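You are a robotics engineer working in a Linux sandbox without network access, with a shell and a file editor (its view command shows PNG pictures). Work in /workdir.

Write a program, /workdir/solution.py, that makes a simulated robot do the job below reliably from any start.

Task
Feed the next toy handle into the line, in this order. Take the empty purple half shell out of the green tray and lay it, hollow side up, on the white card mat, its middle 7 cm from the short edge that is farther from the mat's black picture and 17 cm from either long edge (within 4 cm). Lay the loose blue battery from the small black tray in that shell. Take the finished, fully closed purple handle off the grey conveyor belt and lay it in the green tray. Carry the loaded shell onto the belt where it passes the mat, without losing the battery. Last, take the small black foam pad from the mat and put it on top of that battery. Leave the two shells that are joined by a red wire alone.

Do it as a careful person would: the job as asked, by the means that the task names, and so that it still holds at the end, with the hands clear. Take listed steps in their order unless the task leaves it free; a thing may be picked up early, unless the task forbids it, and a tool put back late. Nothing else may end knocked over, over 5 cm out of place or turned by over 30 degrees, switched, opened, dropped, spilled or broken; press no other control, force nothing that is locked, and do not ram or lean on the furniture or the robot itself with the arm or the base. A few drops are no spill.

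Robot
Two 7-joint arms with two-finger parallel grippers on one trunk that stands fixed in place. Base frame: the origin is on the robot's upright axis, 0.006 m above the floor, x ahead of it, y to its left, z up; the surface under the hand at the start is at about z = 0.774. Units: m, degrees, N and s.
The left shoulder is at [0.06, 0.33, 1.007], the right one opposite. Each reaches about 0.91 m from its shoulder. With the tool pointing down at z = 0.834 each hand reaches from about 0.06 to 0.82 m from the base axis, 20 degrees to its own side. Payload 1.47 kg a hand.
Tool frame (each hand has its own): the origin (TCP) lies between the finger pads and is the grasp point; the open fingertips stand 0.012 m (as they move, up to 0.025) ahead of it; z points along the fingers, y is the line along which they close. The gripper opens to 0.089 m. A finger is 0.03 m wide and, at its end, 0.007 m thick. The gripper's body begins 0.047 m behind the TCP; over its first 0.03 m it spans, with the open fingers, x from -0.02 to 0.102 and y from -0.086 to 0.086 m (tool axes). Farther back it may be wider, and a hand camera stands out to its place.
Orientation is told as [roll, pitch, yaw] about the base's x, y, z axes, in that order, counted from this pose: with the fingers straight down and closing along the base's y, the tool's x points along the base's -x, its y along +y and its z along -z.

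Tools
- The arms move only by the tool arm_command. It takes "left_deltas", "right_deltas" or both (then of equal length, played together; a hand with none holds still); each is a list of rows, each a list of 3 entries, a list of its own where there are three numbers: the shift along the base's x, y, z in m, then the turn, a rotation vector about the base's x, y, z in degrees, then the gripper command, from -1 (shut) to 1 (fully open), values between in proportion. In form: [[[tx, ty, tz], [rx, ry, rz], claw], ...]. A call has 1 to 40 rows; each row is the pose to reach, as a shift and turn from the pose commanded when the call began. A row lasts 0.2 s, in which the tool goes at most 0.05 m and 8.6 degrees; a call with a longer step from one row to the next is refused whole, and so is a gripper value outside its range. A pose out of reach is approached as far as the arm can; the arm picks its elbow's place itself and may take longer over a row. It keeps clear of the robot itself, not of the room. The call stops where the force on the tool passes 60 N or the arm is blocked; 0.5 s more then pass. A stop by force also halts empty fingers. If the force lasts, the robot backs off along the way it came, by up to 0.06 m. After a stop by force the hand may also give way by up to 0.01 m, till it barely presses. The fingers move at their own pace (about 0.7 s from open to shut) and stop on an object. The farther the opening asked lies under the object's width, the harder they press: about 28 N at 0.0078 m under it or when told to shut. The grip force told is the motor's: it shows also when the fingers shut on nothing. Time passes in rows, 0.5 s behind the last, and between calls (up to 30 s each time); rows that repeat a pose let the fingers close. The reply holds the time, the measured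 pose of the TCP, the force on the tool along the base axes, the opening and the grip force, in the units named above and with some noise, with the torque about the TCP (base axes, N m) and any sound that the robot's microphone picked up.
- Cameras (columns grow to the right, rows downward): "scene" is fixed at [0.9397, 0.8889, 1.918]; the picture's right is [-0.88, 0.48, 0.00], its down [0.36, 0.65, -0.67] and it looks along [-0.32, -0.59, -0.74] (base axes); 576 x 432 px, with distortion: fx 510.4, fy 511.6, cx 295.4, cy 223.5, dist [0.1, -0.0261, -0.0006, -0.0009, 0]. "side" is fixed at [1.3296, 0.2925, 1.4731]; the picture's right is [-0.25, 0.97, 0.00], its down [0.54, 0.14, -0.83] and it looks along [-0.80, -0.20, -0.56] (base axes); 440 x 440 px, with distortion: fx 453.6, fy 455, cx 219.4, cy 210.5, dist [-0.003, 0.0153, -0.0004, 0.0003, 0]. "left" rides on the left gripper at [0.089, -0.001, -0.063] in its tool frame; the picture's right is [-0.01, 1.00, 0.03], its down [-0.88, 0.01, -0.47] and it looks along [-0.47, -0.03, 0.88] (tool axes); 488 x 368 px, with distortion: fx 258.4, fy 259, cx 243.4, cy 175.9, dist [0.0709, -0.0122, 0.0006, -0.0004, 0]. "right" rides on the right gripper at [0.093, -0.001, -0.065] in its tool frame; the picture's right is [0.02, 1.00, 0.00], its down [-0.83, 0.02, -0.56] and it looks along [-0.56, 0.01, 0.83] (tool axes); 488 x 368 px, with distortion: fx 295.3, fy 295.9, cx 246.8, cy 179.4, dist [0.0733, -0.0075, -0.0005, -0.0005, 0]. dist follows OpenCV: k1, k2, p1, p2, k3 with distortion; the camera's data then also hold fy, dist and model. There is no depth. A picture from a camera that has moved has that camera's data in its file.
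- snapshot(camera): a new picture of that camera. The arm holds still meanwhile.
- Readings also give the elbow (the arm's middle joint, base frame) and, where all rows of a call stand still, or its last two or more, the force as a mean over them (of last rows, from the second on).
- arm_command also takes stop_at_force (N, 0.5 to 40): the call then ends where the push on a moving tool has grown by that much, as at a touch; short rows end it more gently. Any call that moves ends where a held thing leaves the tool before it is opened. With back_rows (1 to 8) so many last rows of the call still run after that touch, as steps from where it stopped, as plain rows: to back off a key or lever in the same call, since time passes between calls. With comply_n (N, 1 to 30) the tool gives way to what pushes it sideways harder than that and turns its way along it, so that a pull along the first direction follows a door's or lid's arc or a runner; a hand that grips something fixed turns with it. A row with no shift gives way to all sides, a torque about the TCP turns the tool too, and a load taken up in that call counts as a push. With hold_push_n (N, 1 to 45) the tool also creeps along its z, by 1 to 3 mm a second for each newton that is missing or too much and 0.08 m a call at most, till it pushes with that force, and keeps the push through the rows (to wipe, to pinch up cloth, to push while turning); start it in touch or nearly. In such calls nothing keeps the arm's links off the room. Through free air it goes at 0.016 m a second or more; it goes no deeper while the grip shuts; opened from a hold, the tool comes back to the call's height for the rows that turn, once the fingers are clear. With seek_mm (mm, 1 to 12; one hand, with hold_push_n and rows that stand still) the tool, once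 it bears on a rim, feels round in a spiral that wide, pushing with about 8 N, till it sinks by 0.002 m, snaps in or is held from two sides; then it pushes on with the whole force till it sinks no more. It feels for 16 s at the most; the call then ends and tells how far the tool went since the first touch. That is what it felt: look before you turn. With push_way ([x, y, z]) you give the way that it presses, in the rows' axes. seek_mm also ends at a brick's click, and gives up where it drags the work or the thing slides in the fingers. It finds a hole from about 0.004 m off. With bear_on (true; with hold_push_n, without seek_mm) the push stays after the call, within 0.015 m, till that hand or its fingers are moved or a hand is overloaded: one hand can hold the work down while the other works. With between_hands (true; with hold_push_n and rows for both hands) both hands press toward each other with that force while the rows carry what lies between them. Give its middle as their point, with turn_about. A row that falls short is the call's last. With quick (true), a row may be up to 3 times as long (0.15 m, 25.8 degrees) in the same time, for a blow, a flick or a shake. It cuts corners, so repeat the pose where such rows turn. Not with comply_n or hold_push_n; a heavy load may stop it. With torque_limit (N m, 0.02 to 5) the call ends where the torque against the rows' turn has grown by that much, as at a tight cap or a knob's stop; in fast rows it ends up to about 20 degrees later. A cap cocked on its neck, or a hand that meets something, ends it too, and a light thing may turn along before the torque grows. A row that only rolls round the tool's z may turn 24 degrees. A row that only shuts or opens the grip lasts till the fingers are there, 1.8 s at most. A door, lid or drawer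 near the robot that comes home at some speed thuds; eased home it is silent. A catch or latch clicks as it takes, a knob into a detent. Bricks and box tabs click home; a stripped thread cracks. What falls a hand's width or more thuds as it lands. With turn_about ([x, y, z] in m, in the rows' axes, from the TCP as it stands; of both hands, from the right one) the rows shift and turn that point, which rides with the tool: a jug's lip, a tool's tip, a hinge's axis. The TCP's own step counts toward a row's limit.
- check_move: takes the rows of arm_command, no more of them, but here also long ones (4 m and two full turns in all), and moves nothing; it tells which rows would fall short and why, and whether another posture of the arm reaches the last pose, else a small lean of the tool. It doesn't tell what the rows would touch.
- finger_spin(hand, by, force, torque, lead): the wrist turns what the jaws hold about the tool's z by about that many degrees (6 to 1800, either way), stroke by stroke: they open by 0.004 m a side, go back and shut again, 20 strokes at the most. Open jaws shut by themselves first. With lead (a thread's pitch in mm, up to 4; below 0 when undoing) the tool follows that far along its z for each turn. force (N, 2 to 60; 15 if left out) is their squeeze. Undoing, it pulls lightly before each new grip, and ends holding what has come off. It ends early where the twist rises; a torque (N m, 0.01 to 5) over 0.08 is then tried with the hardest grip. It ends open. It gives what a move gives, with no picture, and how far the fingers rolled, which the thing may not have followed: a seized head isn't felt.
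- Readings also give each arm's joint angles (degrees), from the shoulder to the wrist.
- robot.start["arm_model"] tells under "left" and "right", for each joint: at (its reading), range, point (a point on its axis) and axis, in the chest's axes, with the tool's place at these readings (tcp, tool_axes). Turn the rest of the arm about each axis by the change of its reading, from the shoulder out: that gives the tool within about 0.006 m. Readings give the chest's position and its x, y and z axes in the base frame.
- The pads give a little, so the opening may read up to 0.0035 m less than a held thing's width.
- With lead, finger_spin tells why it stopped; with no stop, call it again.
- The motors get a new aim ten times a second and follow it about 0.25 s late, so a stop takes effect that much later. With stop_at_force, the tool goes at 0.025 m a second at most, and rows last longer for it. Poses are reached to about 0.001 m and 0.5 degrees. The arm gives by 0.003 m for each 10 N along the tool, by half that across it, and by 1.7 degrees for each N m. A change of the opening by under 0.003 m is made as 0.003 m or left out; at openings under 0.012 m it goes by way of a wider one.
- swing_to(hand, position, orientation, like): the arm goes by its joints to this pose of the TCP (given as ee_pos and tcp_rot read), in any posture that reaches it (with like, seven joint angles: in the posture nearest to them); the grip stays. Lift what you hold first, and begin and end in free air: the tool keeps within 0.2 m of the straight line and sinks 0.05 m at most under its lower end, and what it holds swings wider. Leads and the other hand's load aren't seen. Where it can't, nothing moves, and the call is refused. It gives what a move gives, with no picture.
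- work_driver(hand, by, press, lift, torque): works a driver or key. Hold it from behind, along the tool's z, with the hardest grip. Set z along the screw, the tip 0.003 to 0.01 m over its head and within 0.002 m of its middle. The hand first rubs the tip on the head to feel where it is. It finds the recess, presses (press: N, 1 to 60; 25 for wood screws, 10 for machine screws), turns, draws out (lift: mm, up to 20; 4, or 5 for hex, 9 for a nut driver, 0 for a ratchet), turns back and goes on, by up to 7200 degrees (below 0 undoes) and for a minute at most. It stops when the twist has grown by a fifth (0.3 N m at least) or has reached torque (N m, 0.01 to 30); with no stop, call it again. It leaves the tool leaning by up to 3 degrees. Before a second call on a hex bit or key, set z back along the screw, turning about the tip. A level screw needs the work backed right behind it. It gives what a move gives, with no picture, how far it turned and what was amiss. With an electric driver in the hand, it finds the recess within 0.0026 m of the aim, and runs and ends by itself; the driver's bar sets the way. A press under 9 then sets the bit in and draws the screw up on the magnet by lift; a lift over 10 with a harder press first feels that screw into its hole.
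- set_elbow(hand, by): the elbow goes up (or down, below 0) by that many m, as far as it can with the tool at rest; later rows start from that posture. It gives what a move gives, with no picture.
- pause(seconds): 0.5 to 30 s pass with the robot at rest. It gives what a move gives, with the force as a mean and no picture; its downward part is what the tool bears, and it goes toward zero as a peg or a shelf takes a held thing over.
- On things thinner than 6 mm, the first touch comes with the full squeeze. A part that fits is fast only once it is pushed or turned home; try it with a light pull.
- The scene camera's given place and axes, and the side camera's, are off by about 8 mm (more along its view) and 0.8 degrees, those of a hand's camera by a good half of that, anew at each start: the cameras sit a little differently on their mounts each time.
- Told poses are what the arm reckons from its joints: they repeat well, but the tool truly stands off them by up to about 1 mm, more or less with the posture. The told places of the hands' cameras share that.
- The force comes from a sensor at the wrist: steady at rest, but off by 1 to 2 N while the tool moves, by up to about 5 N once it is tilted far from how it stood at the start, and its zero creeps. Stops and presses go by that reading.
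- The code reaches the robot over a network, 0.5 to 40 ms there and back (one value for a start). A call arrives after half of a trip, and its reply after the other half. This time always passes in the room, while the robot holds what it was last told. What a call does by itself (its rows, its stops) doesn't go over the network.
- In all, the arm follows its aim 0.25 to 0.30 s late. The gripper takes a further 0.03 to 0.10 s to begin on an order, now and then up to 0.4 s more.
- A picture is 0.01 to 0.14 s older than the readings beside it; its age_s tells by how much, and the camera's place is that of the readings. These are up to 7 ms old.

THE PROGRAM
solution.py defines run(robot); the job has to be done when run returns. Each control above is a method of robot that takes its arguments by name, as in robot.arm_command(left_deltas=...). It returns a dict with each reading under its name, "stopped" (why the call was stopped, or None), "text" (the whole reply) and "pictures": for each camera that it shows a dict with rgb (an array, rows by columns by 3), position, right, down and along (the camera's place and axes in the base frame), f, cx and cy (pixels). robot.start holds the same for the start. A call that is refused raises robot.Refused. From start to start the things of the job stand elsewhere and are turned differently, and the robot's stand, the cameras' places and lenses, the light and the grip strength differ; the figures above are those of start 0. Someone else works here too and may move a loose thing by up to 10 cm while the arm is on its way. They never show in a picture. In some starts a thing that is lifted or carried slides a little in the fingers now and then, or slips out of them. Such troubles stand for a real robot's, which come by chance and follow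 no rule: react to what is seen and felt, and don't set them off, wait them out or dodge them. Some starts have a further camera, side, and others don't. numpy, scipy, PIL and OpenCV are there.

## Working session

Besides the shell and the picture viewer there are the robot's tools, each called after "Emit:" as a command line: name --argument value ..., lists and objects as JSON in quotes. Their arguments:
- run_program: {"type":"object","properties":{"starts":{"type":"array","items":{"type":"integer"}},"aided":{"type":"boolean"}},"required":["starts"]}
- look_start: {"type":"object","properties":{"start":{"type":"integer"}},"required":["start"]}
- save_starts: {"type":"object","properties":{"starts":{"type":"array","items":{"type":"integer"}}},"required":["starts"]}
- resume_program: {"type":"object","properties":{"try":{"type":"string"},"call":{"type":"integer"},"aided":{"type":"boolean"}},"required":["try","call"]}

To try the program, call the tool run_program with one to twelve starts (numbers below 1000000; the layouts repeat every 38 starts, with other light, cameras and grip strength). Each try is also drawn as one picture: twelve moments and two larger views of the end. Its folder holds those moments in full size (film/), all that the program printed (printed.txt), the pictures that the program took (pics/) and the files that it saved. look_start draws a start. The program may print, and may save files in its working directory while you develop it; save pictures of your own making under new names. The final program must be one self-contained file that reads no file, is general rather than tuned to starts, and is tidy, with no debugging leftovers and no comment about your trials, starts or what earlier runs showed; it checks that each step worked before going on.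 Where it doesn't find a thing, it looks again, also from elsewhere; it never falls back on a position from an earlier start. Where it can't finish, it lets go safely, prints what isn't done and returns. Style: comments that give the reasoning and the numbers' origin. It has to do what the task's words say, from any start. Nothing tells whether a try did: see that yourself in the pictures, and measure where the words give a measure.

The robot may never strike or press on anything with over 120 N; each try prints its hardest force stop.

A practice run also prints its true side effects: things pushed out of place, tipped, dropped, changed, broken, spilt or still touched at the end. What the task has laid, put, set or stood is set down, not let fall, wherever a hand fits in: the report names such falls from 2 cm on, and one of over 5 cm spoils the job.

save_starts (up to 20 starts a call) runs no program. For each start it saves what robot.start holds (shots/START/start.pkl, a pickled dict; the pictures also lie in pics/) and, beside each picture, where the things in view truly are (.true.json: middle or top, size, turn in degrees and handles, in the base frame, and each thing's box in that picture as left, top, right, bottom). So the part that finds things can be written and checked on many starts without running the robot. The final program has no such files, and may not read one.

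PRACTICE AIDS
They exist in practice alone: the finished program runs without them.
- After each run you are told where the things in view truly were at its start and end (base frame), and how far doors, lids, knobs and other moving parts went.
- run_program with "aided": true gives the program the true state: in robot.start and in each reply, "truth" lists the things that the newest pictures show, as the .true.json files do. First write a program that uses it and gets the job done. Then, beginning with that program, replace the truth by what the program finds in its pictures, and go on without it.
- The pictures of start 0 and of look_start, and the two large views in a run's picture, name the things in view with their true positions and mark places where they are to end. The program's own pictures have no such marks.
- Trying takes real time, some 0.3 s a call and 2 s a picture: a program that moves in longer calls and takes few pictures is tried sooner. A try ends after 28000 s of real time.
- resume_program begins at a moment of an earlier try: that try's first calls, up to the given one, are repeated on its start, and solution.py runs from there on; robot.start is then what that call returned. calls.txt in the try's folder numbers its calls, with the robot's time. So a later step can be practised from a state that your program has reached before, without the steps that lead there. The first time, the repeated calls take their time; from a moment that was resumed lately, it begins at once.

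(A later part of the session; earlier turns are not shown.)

```bash
cd /workdir && tail -n +331 dev/p3.py; cat dev/wrap.py; cat dev/ed.py; cat dev/res.py; cat dev/key; cat dev/lg
```

```text
                                            if self.plan(thing, stop, goals)])
        if not plan:
            raise Mishap(f"no hand can get at the {thing.name}")
        hand, taken, held, goal = plan
        self.take(thing, hand, taken, held)
        return hand, held, goal

    def draw_shell_in(self):
        """No finger fits between the shell and the tray's wall, so the shell is first slid toward
        the tray's middle. If merely pushed it rolls, so its free wall is pinched, 4 mm deep. The
        fingers lean, so that only a corner dips in between the two ribs of the battery bay."""
        start = self.ground(self.shell.pose)
        grip = Grip(0.002, 0.010, 0, 0.010, (0,), (15, -15, 20, 25, 30), height=0.0133)
        off = into(start, origin(self.tray.pose))[1]
        wall = frame((BAY, 0.0164 * np.sign(off), 0))
        ways = [frame((0, part * off, 0)) for part in (0.9, 0.7, 0.5)]
        plan = self.plan(self.shell, start @ wall, [start @ wall @ way for way in ways], grip)
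        if not plan:
            raise Mishap("no hand can get at the shell")
        hand, taken, _, goal = plan
        pose = self.hover(self.shell, hand, wall @ taken)
        hand.grip(grip.wide)
        hand.move(shifted(pose, 0.012 * UP), 0.025, TOUCH)
        hand.move(pose, 0.01, TOUCH)
        if origin(hand.pose)[2] > origin(pose)[2] + 0.002:
            raise Mishap("the fingers didn't get into the shell")
        hand.grip(grip.hold)
        hand.move(shifted(hand.aim, origin(goal) - origin(start @ wall) + 0.001 * UP), 0.025, 2 * TOUCH)
        self.shell.pose = goal @ np.linalg.inv(wall)
        hand.grip(grip.loose)
        hand.rise(0.03, 0.04)

    def draw_battery_in(self):
        """The black tray's floor is hardly wider than the opened fingers, so the battery is first
        slid onto its middle line, with its back caught in the gap between the fingertips."""
        along, across, _ = into(self.dish.pose, origin(self.battery.pose))
        middle = self.ground(self.dish.pose @ frame((along, 0, 0)))
        grip = Grip(0.007, 0.007, 0.007, 0.007, leans=(0,), height=self.battery.width + 0.006)
        plan = self.plan(self.battery, self.ground(self.battery.pose),
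                         self.both_ways([middle], self.battery)[:1], grip)
        if not plan:
            raise Mishap("no hand can get at the battery")
        hand, taken, _, goal = plan
        # More than 15 mm off the middle line, the outer finger would land on the tray's rim.
        inward = (np.clip(across, -0.015, 0.015) - across) * middle[:3, 1]
        pose = shifted(self.hover(self.battery, hand, taken), inward)
        hand.grip(grip.wide)
        if not hand.move(pose, 0.025, TOUCH) or hand.move(shifted(pose, -0.012 * UP), 0.006, TOUCH):
            raise Mishap("the fingertips didn't come to rest on the battery")
        hand.rise(-0.0007)  # by the arm's give, a press of some 2 N
        hand.move(shifted(goal @ taken, (origin(hand.aim) - origin(pose)) * UP), 0.01, 2 * TOUCH)
        self.battery.pose = middle
        hand.rise(0.02, 0.04)

    # ---- the steps; each looks, and either finds its work done (True) or does something about it

    def survey(self):
        """Find the mat and the green tray, measure the bench's height, calibrate the cameras."""
        for hand in self.hands:
            self.park(hand)
        bench = frame((0.5, 0, 0))  # with the radius below, all that the hands reach
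        self.find(self.mat, bench, 0.6, 90)
        spot = frame(out_of(self.mat.pose, SHELL_SPOT), yaw_of(self.belt_frame()))
        levels = []
        for hand in list(self.hands):
            self.go(hand, shifted(spot, 0.07 * UP))
            hand.grip(0.04)
            if not hand.calibrate():
                raise Mishap(f"the {hand.name} camera doesn't see its fingers")
            levels.append(self.feel_level(hand, spot))
            spot[2, 3] = self.level = self.belt_level = np.mean(levels)
            if len(levels) == 1:
                self.note_wired(self.find(self.mat, turn=90))
        self.find(self.tray, bench, 0.6)
        return True

    def note_wired(self, view):
        """Whatever is purple on the mat before the work begins is the wired pair."""
        grid = out_of(self.mat.pose, box(np.arange(-0.26, 0.26, 0.004), np.arange(-0.17, 0.17, 0.004),
                                         (0.015,))).reshape(130, -1, 3)
        mask = (sample(purple(view), view.project(grid)) > 0).astype(np.uint8)
        # Opening the mask takes out the thin blue lines of the picture.
        points = grid[cv2.morphologyEx(mask, cv2.MORPH_OPEN, np.ones((3, 3), np.uint8)) > 0]
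        self.wired = np.vstack([points, points + 0.01 * UP])

    def shell_to_mat(self):
        view = self.find(self.shell, self.tray.pose, 0.2)
        if apart(self.shell.pose, self.tray.pose) < 0.15:
            self.spot(self.tray, view, self.tray.pose, 0.12)
        spot = self.ground(self.mat.pose @ frame(SHELL_SPOT, 90))
        if apart(self.shell.pose, spot) < 0.02:
            return True
        goals = [spot @ frame(yaw=yaw) for yaw in (0, 15, -15)]
        if self.inside(self.tray, self.shell.pose) and not self.plan(
                self.shell, self.ground(self.shell.pose), self.both_ways(goals, self.shell)):
            self.draw_shell_in()
        else:
            self.lay(*self.bring(self.shell, goals))
        return False

    def battery_in_shell(self):
        """Look at the shell from the side, so that a battery that lies too high isn't mistaken for
        one that lies too far along. Returns the battery's pose in the shell's frame, or None."""
        view = self.find(self.shell, turn=90)
        match, pose = search(self.battery, view, origin(self.shell.pose) - 0.005 * UP, 0.08)[0]
        along, across, _ = into(self.shell.pose, origin(pose))
        pose, share = fit(self.battery, self.shell.pose @ frame((along, 0, -0.006)), [view],
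                          np.array([0.004, 0.0003, 0.005, 0.3, 8, 0.1]))
        if match < 0.28 or abs(across) > 0.012 or share < 0.55:
            return None
        self.battery.pose = pose
        return np.linalg.inv(self.shell.pose) @ pose

    def settle_battery(self, lies):
        """The battery lies with one end up on a stop of the bay. Shut fingers sweep along just over
        the rim and push that end till it drops in, under their reach."""
        side = -np.sign(angles(lies)[1])
        start, end = (self.ground(self.shell.pose) @ frame((along, 0, 0), 90) for along in
                      (origin(lies)[0] + side * 0.04, BAY + side * 0.027))
        plan = self.plan(self.shell, start, [end], Grip(0, 0, 0, 0, leans=(0,), height=0.021))
        if not plan:
            raise Mishap("no hand can get at the battery")
        hand, tips, _, _ = plan
        self.go(hand, shifted(start @ tips, 0.02 * UP))
        hand.grip(0)
        if hand.move(start @ tips, 0.025, TOUCH):
            hand.move(end @ tips, 0.01, TOUCH)
        hand.rise(0.02, 0.04)

    def battery_to_shell(self):
        if self.battery.pose is not None and not self.inside(self.dish, self.battery.pose):
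            lies = self.battery_in_shell()
            if lies is not None:
                if abs(angles(lies)[1]) > 5 and not self.settled:
                    self.settled = True
                    self.settle_battery(lies)
                    return False
                return True
        between = frame((origin(self.shell.pose) + origin(self.tray.pose)) / 2)
        view = self.find(self.battery, between, 0.4)
        self.spot(self.dish, view, self.battery.pose, 0.06)
        # The fingers don't fit into the cradle: they stop at the height of the rim, 18.5 mm, and
        # the battery settles the last centimetre.
        seat = frame((BAY, 0, 0.0158))
        goals = [self.ground(self.shell.pose) @ seat]
        if self.inside(self.dish, self.battery.pose) and not self.plan(
                self.battery, self.ground(self.battery.pose), self.both_ways(goals, self.battery),
                Grip(0.014, 0.021, 0, 0.017, leans=(0,))):
            self.draw_battery_in()
        else:
            self.settled = False
            self.place_in_shell(*self.bring(self.battery, goals))
        return False

    def home_in(self, base, hand, held, goal, over):
        """Carry the load to that far over its goal in base and see that base is still there; if
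        not, follow it. Returns the goal, brought up to date."""
        seat, thing = np.linalg.inv(self.ground(base.pose)) @ goal, hand.load
        for _ in range(3):
            self.go(hand, shifted(goal @ held, over * UP), 0.15)
            if self.still_there(base, hand.see()):
                return self.ground(base.pose) @ seat
            self.find(base)
            seats = [way for way in (seat, seat @ frame(yaw=180)) if self.possible(
                thing, hand, self.ground(base.pose) @ way @ held, self.grips[thing].loose)]
            if not seats:
                break
            seat, goal = seats[0], self.ground(base.pose) @ seats[0]
        raise Mishap(f"the {base.name} was moved")

    def place_in_shell(self, hand, held, goal):
        """Put the load at its goal in the shell, to within a millimetre: from just over it, one
        picture shows both the shell and how the load sits in the fingers."""
        thing, goal = hand.load, self.home_in(self.shell, hand, held, goal, 0.04)
        slid = origin(held @ hand.sits)[0]
        # Under 1.5 mm, the picture is less sure than the grasp was.
        pose = goal @ frame((-slid * (abs(slid) > 0.0015), 0, 0)) @ held
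        hand.move(shifted(pose, 0.01 * UP), 0.08)
        if not hand.move(pose, 0.01, TOUCH):
            hand.rise(0.003)
        thing.pose = goal
        self.let_go(hand)

    def handle_to_tray(self):
        view = self.find(self.handle, self.belt_frame() @ frame((0.15, 0, 0)), 0.46)
        if apart(self.handle.pose, self.tray.pose) < 0.2:
            self.spot(self.tray, view, self.tray.pose, 0.12)
        if all(self.inside(self.tray, self.handle.pose @ frame((x, 0, 0))) for x in (-0.09, 0.09)):
            return True
        goals = [self.ground(self.tray.pose @ frame((x, 0, 0), yaw))
                 for x in (0, 0.015, -0.015) for yaw in (0, 14, -14, 28, -28)]
        hand, held, goal = self.bring(self.handle, goals)
        if self.inside(self.tray, goal):
            goal = self.home_in(self.tray, hand, held, goal, TRAVEL - 0.025)
        self.lay(hand, held, goal)
        return False

    def shell_to_belt(self):
        if self.belt_spot is None:
            self.choose_belt_spot()
        if not self.battery_to_shell():
            return False
        if apart(self.shell.pose, self.belt_spot) < 0.015:
            return True
        self.lay(*self.bring(self.shell, [self.belt_spot]))
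        return False

    def choose_belt_spot(self):
        """A place in front of the mat, as near to the belt's middle (15 cm out) as lets the pad be
        brought there, too: along the belt, or else across it, where a leaning hand gets farther."""
        belt = self.belt_frame()
        spots = [self.ground(belt @ frame((out, along, 0), yaw))
                 for yaw, least in ((90, 0.1), (-90, 0.1), (0, 0.13))
                 for out in np.arange(0.16, least - 0.005, -0.01) for along in (-0.05, 0, 0.05)]
        plan = self.plan(self.pad, self.ground(self.mat.pose @ frame((0.1, 0, 0))), spots)
        if not plan:
            raise Mishap("no hand reaches the belt")
        hand, _, held, spot = plan
        spot = shifted(spot, -0.01 * belt[:3, 0])   # some reach to spare
        self.belt_level = self.feel_level(hand, spot @ frame(yaw=yaw_of(held)), -angles(held)[1])
        self.belt_spot = self.ground(spot)

    def pad_on_shell(self):
        """Look at the shell; returns the pad's pose in the shell's frame if it lies on it."""
        view = self.find(self.shell, turn=90)
        seat = self.shell.pose @ frame((BAY, 0, self.pad.rest))
        guesses = [seat] + [pose for _, pose in search_block(self.pad, [view], origin(seat), 0.08)]
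        for guess in guesses:
            pose, share = fit(self.pad, guess, [view], np.array([0.005, 0.003, 0.0005, 8, 1, 3]), (8, 4, 2))
            if share > 0.7 and self.inside(self.shell, pose):
                self.pad.pose = pose
                return np.linalg.inv(self.shell.pose) @ pose
        return None

    def pad_to_battery(self):
        lies = None if self.pad.pose is None else self.pad_on_shell()
        if lies is None:
            self.find(self.pad, self.mat.pose @ frame((0.1, 0, 0)), 0.25)
        elif abs(origin(lies)[0] - BAY) < 0.012 and abs(origin(lies)[1]) < 0.006:
            return True
        on_edge = abs(self.pad.pose[2, 1]) > 0.7
        self.grips[self.pad].hold = 0.005 if on_edge else 0.008
        # The pad would roll on the round cell. A little off the middle, its edge bears on a rib.
        seat = frame((BAY + 0.003, 0.0018, 0.0183), 15 * on_edge)
        self.place_in_shell(*self.bring(self.pad, [self.ground(self.shell.pose) @ seat]))
        return False

    def recover(self):
        """Put whatever is still held back where it was, and get the hand clear."""
        hand = self.hands[0]
        try:
            if hand.load:
                thing = hand.load
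                self.lay(hand, frame(thing.rest * UP, 0, thing.pitch) @ np.linalg.inv(hand.sits), self.ground(thing.pose))
            self.clear(hand)
            if hand.wound():
                self.straighten(hand)
        except (Mishap, self.robot.Refused) as trouble:
            print("While getting clear:", trouble)

    def complete(self, step):
        for _ in range(TRIES):
            try:
                if step():
                    return True
            except (Mishap, self.robot.Refused) as trouble:
                print("Trying again:", trouble)
                self.recover()
        return False


def run(robot):
    job = Job(robot)
    steps = [("find the mat and the green tray", job.survey),
             ("lay the empty shell on the mat", job.shell_to_mat),
             ("lay the battery in the shell", job.battery_to_shell),
             ("lay the finished handle in the green tray", job.handle_to_tray),
             ("carry the loaded shell onto the belt", job.shell_to_belt),
             ("put the foam pad on the battery", job.pad_to_battery)]
    while steps and job.complete(steps[0][1]):
        steps.pop(0)
    job.complete(lambda: job.park(job.hands[0]) or True)
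    print("Not done: " + "; ".join(words for words, _ in steps) if steps else "All steps are done.")


# ======================= development logging =======================
import pickle, traceback, time
np.set_printoptions(precision=4,suppress=True,linewidth=220)
_LOG=open('log.txt','w'); _PICS=[]; _T={}; _J=[None]; _LAST={}
_NAMES={'shell':'spare back shell','battery':'spare battery','handle':'finished handle number eleven','pad':'foam pad','green tray':'shell tray','black tray':'small parts tray','mat':'card mat_top'}
def _log(*a): _LOG.write(' '.join(map(str,a))+'\n'); _LOG.flush()
_print=print
def print(*a): _log('KEY PRINT',*a); _print(*a)
def _upd(d):
    for t in d.get('truth',[]): _T[t['name']+('_top' if 'top' in t else '')]=t
def _true(name):
    t=_T.get(_NAMES.get(name))
    if not t: return None
    if 'corners' in t:
        K=np.array(t['corners']); e=max((K[1]-K[0],K[2]-K[1]),key=np.linalg.norm); return frame(t['centre'],np.degrees(np.arctan2(e[1],e[0])))
    if name=='mat': return frame(t['top'],t['yaw']%180)
    return frame(t['centre'],t['yaw']+90)@frame({'shell':(-.0004,0,.0093),'handle':(-.0033,0,0),'green tray':(0,0,.022),'black tray':(0,0,.009)}.get(name,(0,0,0)))
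class _Spy:
    def __init__(s,r): s.r=r; s.Refused=r.Refused; s.start=r.start; _upd(r.start); _LAST.update({k:v for k,v in r.start.items() if k!='pictures'})
    def __getattr__(s,n): return getattr(s.r,n)
    def arm_command(s,**kw):
        h='left' if 'left_deltas' in kw else 'right'; L=s.r.arm_command(**kw); _upd(L); _LAST.update(L)
        _log(' ',h[0],L['time'],'n',len(kw[h+'_deltas']),L[h+'_ee_pos'],np.round(angles(frame((0,0,0),*L[h+'_tcp_rot'][::-1])@frame(yaw=180))).astype(int),'w',L[h+'_width'],L[h+'_finger_force'],'F',L[h+'_wrist_force'],'q',np.round(L[h+'_joint angles']).astype(int),'T' if 'stop_at_force' in kw else '',('TOUCH' if 'as was asked' in L['stopped'] else 'KEY '+L['stopped']) if L['stopped'] else '',*['KEY '+k+str(v) for k,v in L.items() if not k.startswith(('left_','right_','left joints','right joints','chest','t','pictures','stop'))])
        return L
    def swing_to(s,**kw):
        L=s.r.swing_to(**kw); h=kw['hand']; _log('  swing',_LAST[h+'_joint angles'],'->',L['time'],L[h+'_ee_pos'],L[h+'_joint angles'],'KEY '+L['stopped'] if L['stopped'] else ''); _LAST.update(L); return L
    def snapshot(s,camera):
        d=s.r.snapshot(camera=camera); _upd(d); J=_J[0]; x={}
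        if J:
            x={'level':J.level,'belt_level':J.belt_level,'poses':{t.name:t.pose for t in vars(J).values() if isinstance(t,Thing)}}
            for h in J.hands:
                if h.name==camera: x.update(mount_error=h.mount_error,cast=h.cast,hand=h.pose,width=h.width,load=h.load and h.load.name)
        tag='/'.join(f.name for f in traceback.extract_stack()[:-1] if f.name in vars(Job) or f.name=='calibrate').replace('complete/','')
        _PICS.append((camera,tag,{**_LAST,**d,**x,'fits':[],'T':dict(_T)})); _log('snap',len(_PICS)-1,camera,tag)
        if x.get('load') and _true(x['load']) is not None: _log('    in hand',x['load'],np.round(into(x['hand'],origin(_true(x['load'])))*1e3,1),_T[_NAMES[x['load']]].get('tilt'))
        return d
_fit=fit
def fit(thing,pose,views,*a,**k):
    P,q=_fit(thing,pose,views,*a,**k); t=_true(thing.name)
    _log('    fit',thing.name,'q %.2f'%q,origin(P),np.round(angles(P),1),*(['err',np.round(into(t,origin(P))*1e3,1),'%.1f'%wrap(yaw_of(P)-yaw_of(t),thing.period)] if t is not None else []))
    _PICS[-1][2]['fits'].append((thing.name,thing.solid(P),q,P)); return P,q
_search=search
def search(thing,*a):
    f=_search(thing,*a); _log('    search',thing.name,*['%.2f %s'%(m,np.round(origin(p)[:2],3)) for m,p in f if m>.15]); return f
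_search_block=search_block
def search_block(thing,*a):
    f=_search_block(thing,*a); _log('    block',len(a[0]),*['%.2f %s'%(m,np.round(origin(p)[:2],3)) for m,p in f if m>.15]); return f
_complete=Job.complete
def complete(self,step):
    pickle.dump({'time':_LAST['time'],'cams':list(self.robot.start['pictures']),'poses':{k:t.pose for k,t in vars(self).items() if isinstance(t,Thing)},'vars':{k:v for k,v in vars(self).items() if isinstance(v,(float,bool,np.ndarray))},
      'hands':[(h.name,{k:getattr(h,k) for k in('mount_error','cast','aim','opening','heading')}) for h in self.hands]},open(f'state_{step.__name__.strip("<>")}.pkl','wb'))
    _J[0]=self; r=_complete(self,step); _log('KEY STEP',step.__name__,r,'t',_LAST['time']); return r
Job.complete=complete
_T0={}
def _spy_result(n):
    f=getattr(Job,n)
    def g(self):
        r=f(self); _log('    LIES',n,r is not None and (np.round(origin(r)*1e3,1),np.round(angles(r),1))); return r
    setattr(Job,n,g)
for _n in ('battery_in_shell','pad_on_shell'): _spy_result(_n)
def _judge(s):
    if not _T: return
    s.snapshot('scene'); S,B,P,H,G=map(_true,('shell','battery','pad','handle','green tray')); belt=_T['conveyor belt_top']
    r=lambda a:np.round(a*1e3).astype(int)
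    _log('KEY END shell',r(into(frame(belt['top'],belt['yaw']),origin(S))),_T['spare back shell']['tilt'],'bat',r(into(S,origin(B))),_T['spare battery']['tilt'],'pad',P is not None and r(into(S,origin(P))),_T.get('foam pad',{}).get('tilt'),'handle',r(into(G,origin(H))))
_run=run
def run(robot):
    try: s=_Spy(robot); _T0.update(_T); _run(s); _judge(s)
    except Exception: _log('KEY',traceback.format_exc()); raise
    finally: pickle.dump(_PICS,open('log.pkl','wb'))
class F:
    def __init__(s,n): s.p=f'/workdir/dev/{n}.py'; s.t=open(s.p).read()
    def rep(s,a,b):
        assert s.t.count(a)==1,(s.t.count(a),a); s.t=s.t.replace(a,b); s.save(); return s
    def span(s,a,b,new):
        i=s.t.index(a); j=s.t.index(b,i) if b else len(s.t); s.t=s.t[:i]+new+s.t[j:]; s.save(); return s
    def save(s): open(s.p,'w').write(s.t)
"""res.py run step -> dev/resume.py; prints the call to resume from"""
import sys,pickle,base64
r,step=sys.argv[1:3]; b=open(f'/workdir/runs/{r}/state_{step}.pkl','rb').read(); t=pickle.loads(b)['time']
C=[l.split() for l in open(f'/workdir/runs/{r}/calls.txt') if l[0].isdigit()]
print('call',min((c for c in C if c[3]!='snapshot'),key=lambda c:abs(float(c[1])-t))[0])
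open('/workdir/dev/resume.py','w').write(f'''
import base64
_S=pickle.loads(base64.b64decode({base64.b64encode(b)!r}))
def _job(robot):
    robot.start={{**robot.pause(seconds=0.5),'pictures':dict.fromkeys(_S['cams'])}}; _LAST.update(robot.start)
    j=Job(robot); vars(j).update(_S['vars']); H={{h.name:h for h in j.hands}}; j.hands=[H[n] for n,_ in _S['hands']]
    for n,d in _S['hands']: vars(H[n]).update(d)
    for k,p in _S['poses'].items(): getattr(j,k).pose=p
    _J[0]=j; return j
def _run(robot):
    j=_job(robot); names=['shell_to_mat','battery_to_shell','handle_to_tray','shell_to_belt','pad_to_battery']
    for n in names[names.index({step!r}):]:
        if not j.complete(getattr(j,n)): break
    j.park(j.hands[0])
''')
#!/bin/bash
cd /workdir/runs; n=${1:-$(ls | tail -1 | cut -d_ -f1)}
for d in ${n}_*; do echo "== $d: $(grep 'KEY STEP' $d/log.txt | awk '{printf "%s:%s@%d ", substr($3,1,9), substr($4,1,1), $6}')"; grep -n KEY $d/log.txt | grep -v 'KEY STEP' | grep -v 'All steps' | sed -E 's/: +[lr] [0-9.]+ n .*KEY/: /' | cut -c1-170 | head -${2:-8}; done
#!/bin/bash
sed -n $2p /workdir/runs/$1/log.txt | sed -E 's/ q \[[^]]*\]//; s/, / /g; s/ +/ /g; s/\b0\././g' | cut -c1-${3:-150}
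```

```bash
cd /workdir/runs && for d in 024_*; do echo "== $d"; grep -B1 'LIES battery' $d/log.txt | grep -v '^--' | sed -E 's/ +/ /g' | paste - - | cut -c1-190; done; cd /workdir; dev/key 024
```

```text
== 024_start3801
 fit battery q 0.96 [0.4234 0.0172 0.7969] [-1.5 -0.7 -0.1]	 LIES battery_in_shell (array([11.5, -0. , -6.9]), array([ 0. , 1.8, -0. ]))
 fit battery q 0.97 [0.4221 0.016 0.7974] [-1.3 0.9 -0.1]	 LIES battery_in_shell (array([11.6, -0. , -6.3]), array([-0. , 3.4, -0. ]))
 fit battery q 1.00 [0.7272 0.2611 0.7937] [88.3 -1.3 0. ]	 LIES battery_in_shell (array([11. , 0. , -7.2]), array([0. , 1.2, 0. ]))
== 024_start3803
 fit battery q 0.90 [0.3968 0.0649 0.7866] [-174.9 2.3 0.1]	 LIES battery_in_shell (array([12.2, 0. , -9.3]), array([0. , 4.8, 0. ]))
 fit battery q 0.96 [0.3956 0.064 0.788 ] [-175.3 -4.3 -0.1]	 LIES battery_in_shell (array([12.1, -0. , -7.9]), array([ 0. , -1.8, 0. ]))
 fit battery q 1.00 [0.7142 0.2463 0.7838] [95.1 -3.5 -0.1]	 LIES battery_in_shell (array([11.6, -0.1, -8.7]), array([-0., -1., 0.]))
== 024_start3804
 fit battery q 0.96 [0.3636 0.0237 0.7848] [-177.6 -0.4 -0.1]	 LIES battery_in_shell (array([12.3, -0.1, -8.8]), array([-0.1, 2.1, 0. ]))
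 fit battery q 0.89 [0.364 0.0244 0.7864] [-177.5 -2. 0. ]	 LIES battery_in_shell (array([12.2, 0.1, -7.3]), array([-0. , 0.5, -0. ]))
 fit battery q 1.00 [0.6894 0.1626 0.7842] [-88. 0.3 0. ]	 LIES battery_in_shell (array([11.6, 0. , -7.4]), array([ 0. , 2.7, -0. ]))
== 024_start3805
 fit battery q 0.96 [0.4093 0.0563 0.793 ] [-2.3 -0.5 0.1]	 LIES battery_in_shell (array([ 9.9, -0.1, -6.7]), array([-0., 2., 0.]))
 fit battery q 0.95 [0.4113 0.0598 0.7912] [-2.2 -0.3 -0.1]	 LIES battery_in_shell (array([ 9.5, 0.1, -8.5]), array([ 0. , 2.2, -0. ]))
 fit battery q 0.99 [0.7261 0.2271 0.786 ] [-92.5 -1.9 -0.1]	 LIES battery_in_shell (array([ 9. , 0.3, -11.4]), array([-0.1, 0.6, -0. ]))
== 024_start3806
 fit battery q 0.92 [0.4166 0.0376 0.792 ] [176. -0.5 -0.1]	 LIES battery_in_shell (array([ 9.2, -0.1, -7.4]), array([0., 2., 0.]))
 fit battery q 0.97 [0.4173 0.0356 0.7937] [175.7 -0.9 -0.2]	 LIES battery_in_shell (array([ 9.3, -0.1, -5.6]), array([ 0. , 1.6, -0. ]))
 fit battery q 1.00 [0.7335 0.266 0.7898] [86.2 1.1 -0.1]	 LIES battery_in_shell (array([ 9.2, -0.2, -7.3]), array([-0.1, 3.6, 0. ]))
== 024_start3807
 fit battery q 1.00 [0.4629 0.0393 0.8004] [ 5.1 0.3 -0.1]	 LIES battery_in_shell (array([10.9, -0. , -7.4]), array([0. , 2.8, 0. ]))
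 fit battery q 0.96 [0.4615 0.0406 0.8001] [ 5. -1.3 0.1]	 LIES battery_in_shell (array([10.4, 0. , -7.7]), array([-0. , 1.2, -0. ]))
 fit battery q 0.95 [0.7324 0.312 0.7959] [94.3 1.6 -0.1]	 LIES battery_in_shell (array([10.2, -0.2, -9.1]), array([-0.1, 4.1, -0. ]))
== 024_start3808
 fit battery q 0.95 [0.443 0.0652 0.7923] [-0.4 0.6 0.1]	 LIES battery_in_shell (array([ 9.6, 0.1, -9.2]), array([ 0. , 3.2, -0. ]))
 fit battery q 0.95 [0.4417 0.0664 0.793 ] [-0.5 0.4 0.1]	 LIES battery_in_shell (array([ 9.3, 0.1, -8.5]), array([-0. , 2.9, -0. ]))
 fit battery q 1.00 [0.7359 0.3109 0.7928] [88.4 -0. -0. ]	 LIES battery_in_shell (array([ 8.9, -0.1, -7. ]), array([-0.1, 2.5, 0. ]))
== 024_start3809
 fit battery q 0.98 [0.4387 0.0239 0.7912] [-0. -0.5 0.1]	 LIES battery_in_shell (array([ 9.8, 0.1, -8.3]), array([ 0., 2., -0.]))
 fit battery q 0.97 [0.4379 0.025 0.7949] [-0.1 -1.7 -0.2]	 LIES battery_in_shell (array([ 9.7, -0.1, -4.5]), array([0. , 0.8, 0. ]))
 fit battery q 0.99 [0.731 0.2708 0.788 ] [89.4 -2.1 0. ]	 LIES battery_in_shell (array([ 9.5, -0.3, -8.9]), array([0.1, 0.4, 0. ]))
== 024_start3810
 fit battery q 0.90 [0.3908 0.1195 0.787 ] [-173.2 0.1 -0. ]	 LIES battery_in_shell (array([ 11.7, -0. , -12.4]), array([ 0. , 2.7, -0. ]))
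 fit battery q 0.93 [0.3927 0.1191 0.79 ] [-173.1 -0.5 -0. ]	 LIES battery_in_shell (array([11.1, -0.1, -9.5]), array([-0., 2., 0.]))
 fit battery q 0.99 [0.7031 0.3118 0.7845] [96.8 -1. -0.1]	 LIES battery_in_shell (array([ 11.1, -0.4, -12.4]), array([-0.1, 1.5, -0. ]))
== 024_start3811
 fit battery q 0.97 [0.4166 0.0895 0.7963] [ 7.6 -0.3 -0.1]	 LIES battery_in_shell (array([11. , 0.1, -7.2]), array([0. , 2.2, 0. ]))
 fit battery q 0.97 [0.4178 0.0882 0.7972] [ 7.6 -0.8 -0.1]	 LIES battery_in_shell (array([10.7, -0. , -6.4]), array([-0. , 1.7, 0. ]))
 fit battery q 0.96 [0.7059 0.2792 0.7919] [97.4 -0.1 -0. ]	 LIES battery_in_shell (array([ 10.4, -0.3, -10.5]), array([-0. , 2.4, 0. ]))
== 024_start3801: survey:T@63 shell_to_:T@110 battery_t:T@151 handle_to:T@180 shell_to_:T@233 pad_to_ba:T@269 <lambda>:T@275 
== 024_start3803: survey:T@63 shell_to_:T@110 battery_t:T@149 handle_to:T@190 shell_to_:T@236 pad_to_ba:T@272 <lambda>:T@278 
== 024_start3804: survey:T@66 shell_to_:T@113 battery_t:T@154 handle_to:T@193 shell_to_:T@241 pad_to_ba:T@278 <lambda>:T@283 
== 024_start3805: survey:T@63 shell_to_:T@119 battery_t:T@161 handle_to:T@197 shell_to_:T@246 pad_to_ba:T@320 <lambda>:T@326 
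267:KEY PRINT Trying again: the pad was moved
== 024_start3806: survey:T@66 shell_to_:T@113 battery_t:T@172 handle_to:T@210 shell_to_:T@256 pad_to_ba:T@292 <lambda>:T@297 
== 024_start3807: survey:T@66 shell_to_:T@113 battery_t:T@155 handle_to:T@186 shell_to_:T@239 pad_to_ba:T@276 <lambda>:T@281 
== 024_start3808: survey:T@65 shell_to_:T@108 battery_t:T@134 handle_to:T@173 shell_to_:T@218 pad_to_ba:T@287 <lambda>:T@292 
256:  stopped in row 2 (left hand): the held thing left the tool; the commanded pose is now the measured one
== 024_start3809: survey:T@65 shell_to_:T@112 battery_t:T@138 handle_to:T@180 shell_to_:T@229 pad_to_ba:T@266 <lambda>:T@271 
== 024_start3810: survey:T@65 shell_to_:T@113 battery_t:T@158 handle_to:T@197 shell_to_:T@242 pad_to_ba:T@280 <lambda>:T@285 
== 024_start3811: survey:T@65 shell_to_:T@112 battery_t:T@168 handle_to:T@208 shell_to_:T@257 pad_to_ba:T@293 <lambda>:T@298 
```

```bash
cd /workdir && cat dev/x2.py; cat dev/sv.py; ls runs | tail -30; ls runs/024_start3805
```

```text
def _run(robot):
    j=_job(robot); M=j.mat.pose; B=j.belt_frame(); S=j.ground(j.shell.pose); s=np.sign(into(M,origin(B))[1])
    spots=[(M@frame((-.15,0,0),20),0,0),(M@frame((.02,s*.135,0),0),0,0),(M@frame((.1,s*.068,0),50),0,0),(B@frame((.06,.1,0),70),0,0),(S@frame((0,.035,0),10),0,0),(S@frame((-.045,0,.02),0),0,0),
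       (M@frame((.1,0,0),60),.06,60),(M@frame((.12,s*.03,0),120),.06,60),(M@frame((-.17,0,0),60),.06,60),(B@frame((.2,-.15,0),0),.06,60),(B@frame((.1,-.15,0),30),.06,60)]
    def true():
        t=_T['foam pad']; return frame(t['centre'],yaw_of(_true('pad')))
    j.look(M@frame((.1,0,0)),.3)
    for goal,h,roll in spots:
        j.pad.pose=true(); j.still_there=lambda *a:True
        hand,held,goal=j.bring(j.pad,[goal])
        if h:
            j.go(hand,shifted(goal@held,h*UP)); hand.move(hand.aim@frame(roll=roll)); hand.load=None; hand.grip(OPEN); hand.move(shifted(goal@held,.1*UP))
        else: j.lay(hand,held,goal)
        j.look(frame(origin(goal)+(.03,.04,0)),.285); _log('KEY',_T['foam pad']['centre'],_T['foam pad']['top_z'])
        for t in (0,90): j.look(true(),.2,t)
def _judge(s): pass
"""sv.py cols scale run:idx,idx ... -> tmp/a.png with fitted outlines"""
import sys; sys.path.insert(0,'/workdir/dev')
from util import *
from sol import *
def load(d): return pickle.load(open(f'/workdir/runs/{d}/log.pkl','rb'))
def view(e):
    c,t,d=e
    if 'hand' not in d: return View(d['pictures'][c])
    v=View(d['pictures'][c],d['mount_error'],d['cast'])
    if 'calibrate' not in t: v.hidden|=v.cover([out_of(d['hand'],p) for p in fingers(d['width'])],3)
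    return v
def draw(v,solids,k=2,g=.7):
    im=bgr(gam(np.clip(v.rgb,0,255),g)); im=cv2.resize(im,None,fx=k,fy=k,interpolation=cv2.INTER_CUBIC)
    for sol,col in solids:
        for p in v.project(v.outline(sol)[0]): cv2.circle(im,tuple(np.round((p*k+(k-1)/2)*16).astype(int)),18,col,-1,shift=4)
    return im
if __name__=='__main__':
    ims=[]
    for spec in sys.argv[3:]:
        d,ks=spec.split(':'); L=load(d)
        for k in map(int,ks.split(',')):
            im=draw(view(L[k]),[(f[1],(0,255,255)) for f in L[k][2]['fits']]); cv2.putText(im,f'{d} {k} {L[k][1]}',(5,25),0,0.8,(0,0,255),2); ims.append(im)
    mont(ims,int(sys.argv[1]),'/workdir/tmp/a.png',float(sys.argv[2])/2)
018_start1000
018_start1001
018_start1002
018_start1003
018_start1004
018_start1005
019_start1005
020_start1005
020_start2006
020_start2007
020_start2008
020_start2009
020_start2010
020_start2011
020_start2012
021_start2010
021_start2011
022_start2010
022_start2011
023_start2010
024_start3801
024_start3803
024_start3804
024_start3805
024_start3806
024_start3807
024_start3808
024_start3809
024_start3810
024_start3811
calls.txt
film
film.png
log.pkl
log.txt
pics
printed.txt
solution.py
state_battery_to_shell.pkl
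state_handle_to_tray.pkl
state_lambda.pkl
state_pad_to_battery.pkl
state_shell_to_belt.pkl
state_shell_to_mat.pkl
state_survey.pkl
```

```bash
cd /workdir && dev/lg 024_start3808 225,330 190; cat runs/024_start3808/printed.txt | tail -20
```

```text
snap 32 left pad_to_battery/place_in_shell/home_in
 fit pad q .38 [.7341 .3172 .8459] [88.8 -.1 -.3]
 fit shell q .85 [.7346 .3004 .7995] [87.7 -2.6 . ]
 l 244.2 n 3 [.7331 .3159 .8377] [88 0 0] w .0056 5.1 F [-1.0 .0 .0] 
 l 246.2 n 7 [.7327 .3162 .8282] [88 0 0] w .0056 4.9 F [-1.2 -.2 .2] T 
 l 247.3 n 2 [.7327 .3162 .8282] [88 0 0] w .0237 .0 F [-1.0 -.2 .0] 
 l 248.9 n 5 [.7327 .3162 .8585] [88 0 0] w .0237 .0 F [-.7 .0 -.1] 
 l 250.0 n 3 [.7329 .3161 .8947] [88 0 0] w .0237 .0 F [-.8 -.1 -.3] 
 l 253.6 n 15 [.7299 .2884 .9698] [ -2 -15 0] w .0237 .1 F [-.7 .6 .7] 
 l 254.9 n 2 [.7299 .2885 .9697] [ -2 -15 0] w .0883 .1 F [-.7 .6 .6] 
snap 33 left pad_to_battery/pad_on_shell/find/look
 search shell .78 [.735 .3 ] .29 [.735 .211] .27 [.742 .386]
 fit shell q .91 [.7355 .3017 .7994] [88.5 -2.5 -. ]
 block 1 .66 [.693 .303]
 fit pad q .00 [.7358 .3134 .805 ] [88.5 -2.5 -. ]
 fit pad q .09 [.6928 .3024 .8078] [135.1 -.6 89.8]
 fit pad q .11 [.6368 .2993 .805 ] [46.4 -.1 -.5]
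 fit pad q .14 [.6433 .3091 .8049] [177.5 .2 -.6]
 LIES pad_on_shell False
 l 258.8 n 15 [.7246 .3057 .903] [-92 0 0] w .0883 .1 F [-.9 .2 -.4] 
snap 34 left pad_to_battery/find/look
 l 261.9 n 13 [.7396 .3077 .8964] [-2 0 0] w .0883 .1 F [-.7 .2 -.2] 
snap 35 left pad_to_battery/find/spot_pad/look
 block 2 .79 [.685 .304]
 l 264.5 n 7 [.6854 .3044 .8945] [-45 0 0] w .0883 .0 F [-.8 .0 -.2] 
 l 265.6 n 2 [.6848 .3048 .8551] [-45 0 0] w .0883 .0 F [-.5 .2 -.1] 
snap 36 left pad_to_battery/bring/take/hover
 block 1 .79 [.686 .303]
 l 267.0 n 2 [.6849 .3048 .8554] [-45 0 0] w .0397 .1 F [-.5 .2 -.1] 
 l 268.0 n 2 [.6852 .3049 .8503] [-45 0 0] w .0397 .1 F [-.8 .0 -.3] 
 l 270.5 n 10 [.6851 .3049 .8103] [-45 0 0] w .0397 .0 F [-.6 .0 .0] T 
 l 272.3 n 2 [.6854 .3052 .8098] [-45 0 0] w .0056 4.2 F [-.6 .0 .2] KEY stopped in row 2 (left hand): the held thing left the tool; the commanded pose is now the measured one
 l 273.7 n 4 [.6853 .3047 .8548] [-45 0 0] w .0056 3.8 F [-.8 .2 .0] 
 l 275.2 n 5 [.7342 .3169 .8682] [-76 0 0] w .0056 4.0 F [-.8 .3 -.4] 
snap 37 left pad_to_battery/place_in_shell/home_in
 fit pad q .55 [.7342 .3167 .8455] [103.7 .1 .1]
 fit shell q .98 [.736 .3015 .7995] [88.5 -2.4 . ]
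 l 276.4 n 3 [.7345 .3158 .8385] [-76 0 0] w .0056 3.6 F [-.8 .3 -.2] 
 l 278.4 n 7 [.7349 .3163 .8284] [-76 0 0] w .0056 4.2 F [-.7 .2 -.1] T 
 l 279.6 n 2 [.7349 .3163 .8284] [-76 0 0] w .0237 .1 F [-.7 .1 .0] 
 l 281.1 n 5 [.7344 .3163 .8582] [-76 0 0] w .0237 .1 F [-.8 .1 -.1] 
 l 282.3 n 3 [.7345 .3163 .8943] [-76 0 0] w .0237 .0 F [-.7 .0 .1] 
 l 285.4 n 13 [.7314 .2882 .9701] [ -1 -15 0] w .0237 .0 F [-.4 .4 .9] 
 l 287.0 n 2 [.7315 .2884 .9701] [ -1 -15 0] w .0888 .0 F [-.5 .3 .8] 
snap 38 left pad_to_battery/pad_on_shell/find/look
 search shell .74 [.736 .301] .34 [.736 .212] .25 [.729 .395]
 fit shell q .91 [.7354 .3016 .7994] [88.6 -2.5 -. ]
 block 1 .33 [.736 .317]
 fit pad q .82 [.7344 .3162 .8051] [107.7 -2.2 7. ]
 LIES pad_on_shell (array([14.8 1.4 5. ]) array([19.1 .2 7.8]))
KEY STEP pad_to_battery True t 287.0
 l 289.8 n 10 [.4194 .3091 1.0466] [0 0 0] w .0888 .1 F [-.5 -.1 -.2] 
 l 292.5 n 11 [.2794 .6503 1.047] [0 0 0] w .0888 .1 F [-.2 .2 .0] 
KEY STEP <lambda> True t 292.5
KEY PRINT All steps are done.
All steps are done.
```

```bash
cd /workdir && dev/lg 024_start3808 205,226 190; cd dev; python3 sv.py 3 1.1 024_start3808:31,32,33,36,37,38
```

```text
 LIES battery_in_shell (array([ 8.9 -.1 -7. ]) array([-.1 2.5 . ]))
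KEY STEP shell_to_belt True t 218.5
 l 220.7 n 8 [.4832 .3449 .9726] [0 0 0] w .0883 .0 F [-1.0 .0 .2] 
snap 28 left pad_to_battery/find/wide_views/look
 block 1 .70 [.481 .347] .34 [.397 .299] .32 [.499 .305]
 l 224.5 n 11 [.4758 .3352 .9047] [-75 0 0] w .0888 .1 F [-.5 -.2 .0] 
snap 29 left pad_to_battery/find/look
 l 227.7 n 13 [.4898 .3421 .8985] [15 0 0] w .0888 .0 F [-.9 -.1 -.1] 
snap 30 left pad_to_battery/find/spot_pad/look
 block 2 .50 [.482 .347] .20 [.492 .305] .18 [.399 .299]
 l 231.3 n 13 [.4822 .3474 .8941] [105 0 0] w .0888 .1 F [-.5 -.4 .1] 
 l 232.2 n 2 [.4819 .3471 .8567] [105 0 0] w .0888 .1 F [-.7 -.2 .2] 
snap 31 left pad_to_battery/bring/take/hover
 block 1 .43 [.482 .347] .26 [.496 .309] .21 [.487 .363]
 l 233.7 n 2 [.4819 .3471 .8568] [105 0 0] w .0403 .1 F [-.8 .0 .1] 
 l 234.6 n 2 [.4821 .3472 .8526] [105 0 0] w .0403 .1 F [-.5 -.4 .2] 
 l 237.2 n 10 [.4823 .3475 .8117] [105 0 0] w .0403 .0 F [-.8 -.1 .0] T 
 l 238.9 n 2 [.4824 .3475 .812] [105 0 0] w .0056 5.3 F [-.9 -.1 .8] 
 l 240.3 n 4 [.4821 .3471 .8545] [105 0 0] w .0056 4.7 F [-.8 -.2 .1] 
 l 243.0 n 10 [.734 .3174 .8686] [89 0 0] w .0056 5.3 F [-.8 .0 .3] 
snap 32 left pad_to_battery/place_in_shell/home_in
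 fit pad q .38 [.7341 .3172 .8459] [88.8 -.1 -.3]
```

View /workdir/tmp/a.png

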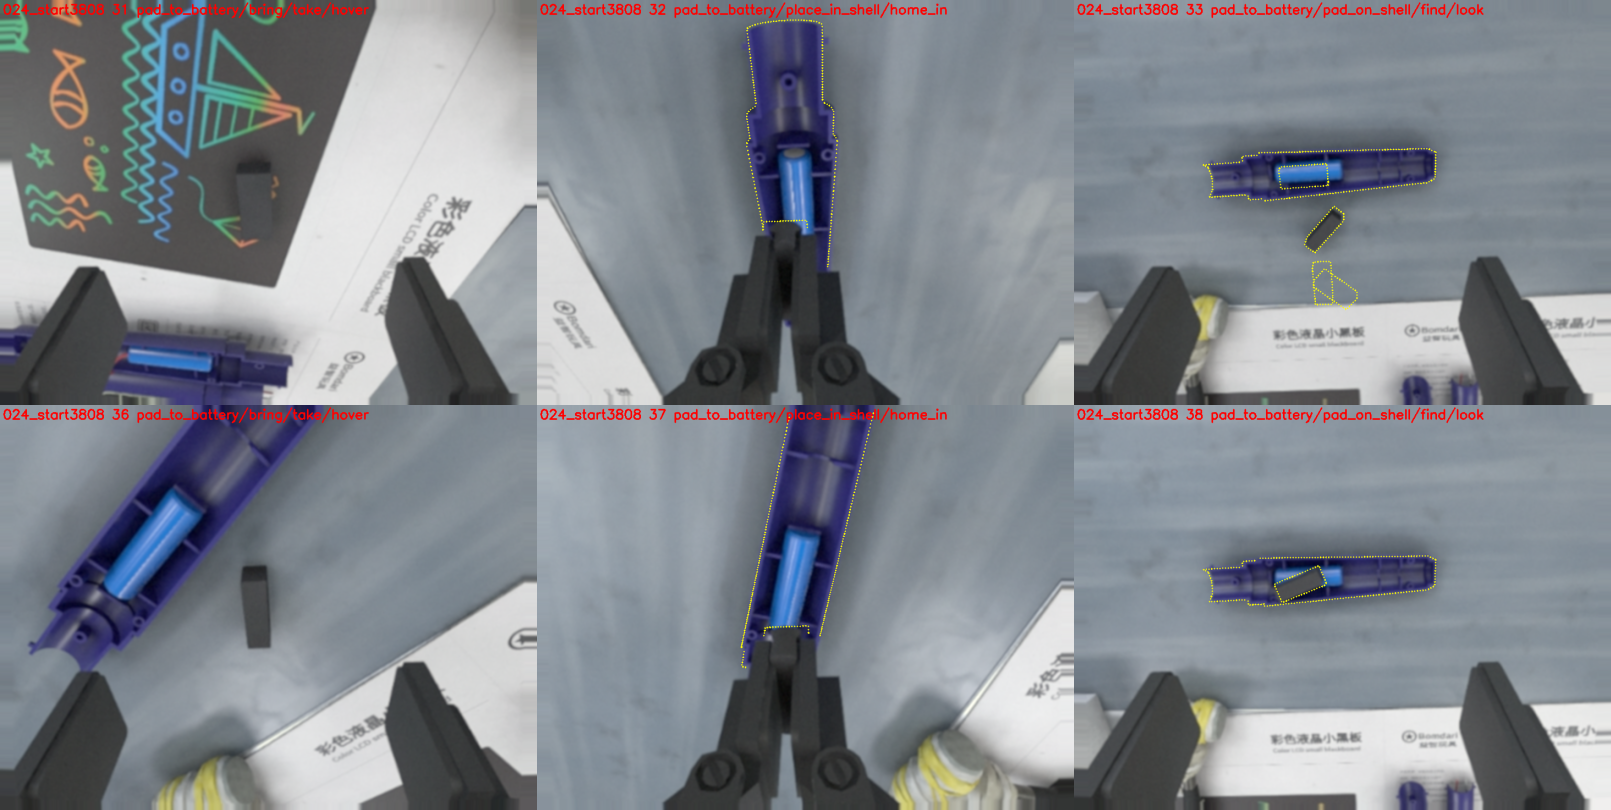

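```bash
cd /workdir/runs && for d in 024_* 020_* 021_* 022_*; do echo -n "$d: "; awk '/pad_to_battery\/bring\/take\/hover/{f=1} f' $d/log.txt | grep -E '^  [lr] ' | head -9 | tail -6 | sed -E 's/.*\] w ([0-9.]+) ([0-9.]+) F.*/\1@\2/' | tr '\n' ' '; grep 'LIES pad' $d/log.txt | sed -E 's/array//g; s/ +/ /g; s/LIES pad_on_shell//' | tr '\n' ' '; echo; done; grep -n 'pad' 024_start3808/calls.txt | head; sed -n 175,190p 024_start3808/calls.txt
```

```text
024_start3801: 0.0053@5.2 0.0053@5.9 0.0053@5.2 0.0053@5.6 0.0053@5.4 0.0245@0.1   (([13.1, 2. , 5. ]), ([-1.1, 0. , 0.6])) 
024_start3803: 0.0084@1.7 0.0084@1.8 0.0084@2.3 0.0084@2.1 0.0084@2.0 0.0237@0.0   (([13.1, 2.2, 5.1]), ([-1.2, -0.1, 2. ])) 
024_start3804: 0.0085@3.1 0.0085@2.3 0.0085@2.7 0.0085@2.8 0.0085@2.4 0.0244@0.1   (([17.7, 2.3, 5.1]), ([ 0.5, 0. , -3.7])) 
024_start3805: 0.0064@4.0 0.0064@3.8 0.0064@3.4 0.0064@3.5 0.0064@3.7 0.024@0.0   (([29.1, 1.5, 5.8]), ([-157.5, 2.4, 77. ]))   (([28.8, 0.8, 4.3]), ([-159.9, -2.2, -2.9]))   (([15.1, 3.5, 5.1]), ([-0.1, 0.1, -4.5])) 
024_start3806: 0.0056@5.1 0.0052@5.5 0.0052@5.2 0.0052@5.4 0.0052@5.0 0.0244@0.1   (([11.2, 2. , 5.1]), ([-1.1, 0.1, 3. ])) 
024_start3807: 0.0064@4.5 0.0061@4.2 0.0061@4.2 0.0061@3.9 0.0061@4.4 0.024@0.0   (([10.2, 1.9, 5.1]), ([-1. , 0.2, 1.7])) 
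024_start3808: 0.0056@5.3 0.0056@4.7 0.0056@5.3 0.0056@5.1 0.0056@4.9 0.0237@0.0   False   (([14.8, 1.4, 5. ]), ([19.1, 0.2, 7.8])) 
024_start3809: 0.0089@2.7 0.0089@1.7 0.0089@2.2 0.0089@2.4 0.0089@2.4 0.0236@0.1   (([12.1, 1.2, 5.1]), ([-0., -0., 3.])) 
024_start3810: 0.0088@2.6 0.0088@2.1 0.0088@1.6 0.0088@2.3 0.0088@2.8 0.0235@0.0   (([13.4, 1.7, 5.1]), ([-1.7, 0. , 3. ])) 
024_start3811: 0.0092@2.3 0.0087@2.7 0.0087@2.2 0.0087@2.2 0.0087@2.7 0.0241@0.0   (([14.6, 1.2, 5.1]), ([-0.6, 0. , 1. ])) 
020_start1005: 0.0084@2.1 0.0084@1.7 0.0084@2.3 0.0084@2.3 0.0084@2.4 0.0235@0.0   (([13.5, 1.5, 5.1]), ([-1.7, 0.1, 0.6])) 
020_start2006: 0.0091@2.5 0.0048@7.4 0.0048@7.7 0.0048@6.9 0.0888@0.0 0.0888@0.1   False   False   False   False   False   False 
020_start2007: 0.0079@2.7 0.0079@2.4 0.0079@2.9 0.0079@2.5 0.0079@2.1 0.0241@0.0   (([13.9, 0.3, 5.1]), ([1.1, 0.1, 0.9])) 
020_start2008: 0.0072@0.9 0.0072@0.6 0.0072@1.5 0.0072@1.0 0.0072@1.0 0.0245@0.0   (([16.3, 2.2, 5.1]), ([-0.9, 0.6, -4.8])) 
020_start2009: 0.0083@2.6 0.0083@2.4 0.0083@2.5 0.0083@1.8 0.0083@2.2 0.0236@0.0   (([13.2, 2.5, 5.1]), ([ 1.6, -0.1, -4.5])) 
020_start2010: 
020_start2011: 
020_start2012: 0.0088@2.3 0.0084@1.7 0.0084@1.9 0.0084@2.2 0.0084@2.4 0.0236@0.0   (([14. , 0.4, 5. ]), ([-0.2, -0.1, -2.5])) 
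021_start2010: 
021_start2011: 
022_start2010: 0.0084@2.5 0.0084@1.8 0.0084@1.7 0.0084@2.2 0.0084@2.6 0.0243@0.1   (([13. , 2.2, 5. ]), ([-0.5, -0.2, 0.8])) 
022_start2011: 0.0084@2.6 0.0084@2.1 0.0084@1.9 0.0084@2.6 0.0084@1.7 0.0243@0.0   (([13.1, 2.5, 5. ]), ([-1.1, 0. , -1. ])) 
175 268.0 s arm_command
176 270.5 s arm_command
177 272.3 s arm_command
178 273.7 s arm_command
179 275.2 s arm_command
180 275.2 s snapshot
181 276.4 s arm_command
182 278.4 s arm_command
183 279.6 s arm_command
184 281.1 s arm_command
185 282.3 s arm_command
186 285.4 s arm_command
187 287.0 s arm_command
188 287.0 s snapshot
189 289.8 s arm_command
190 292.5 s arm_command
```

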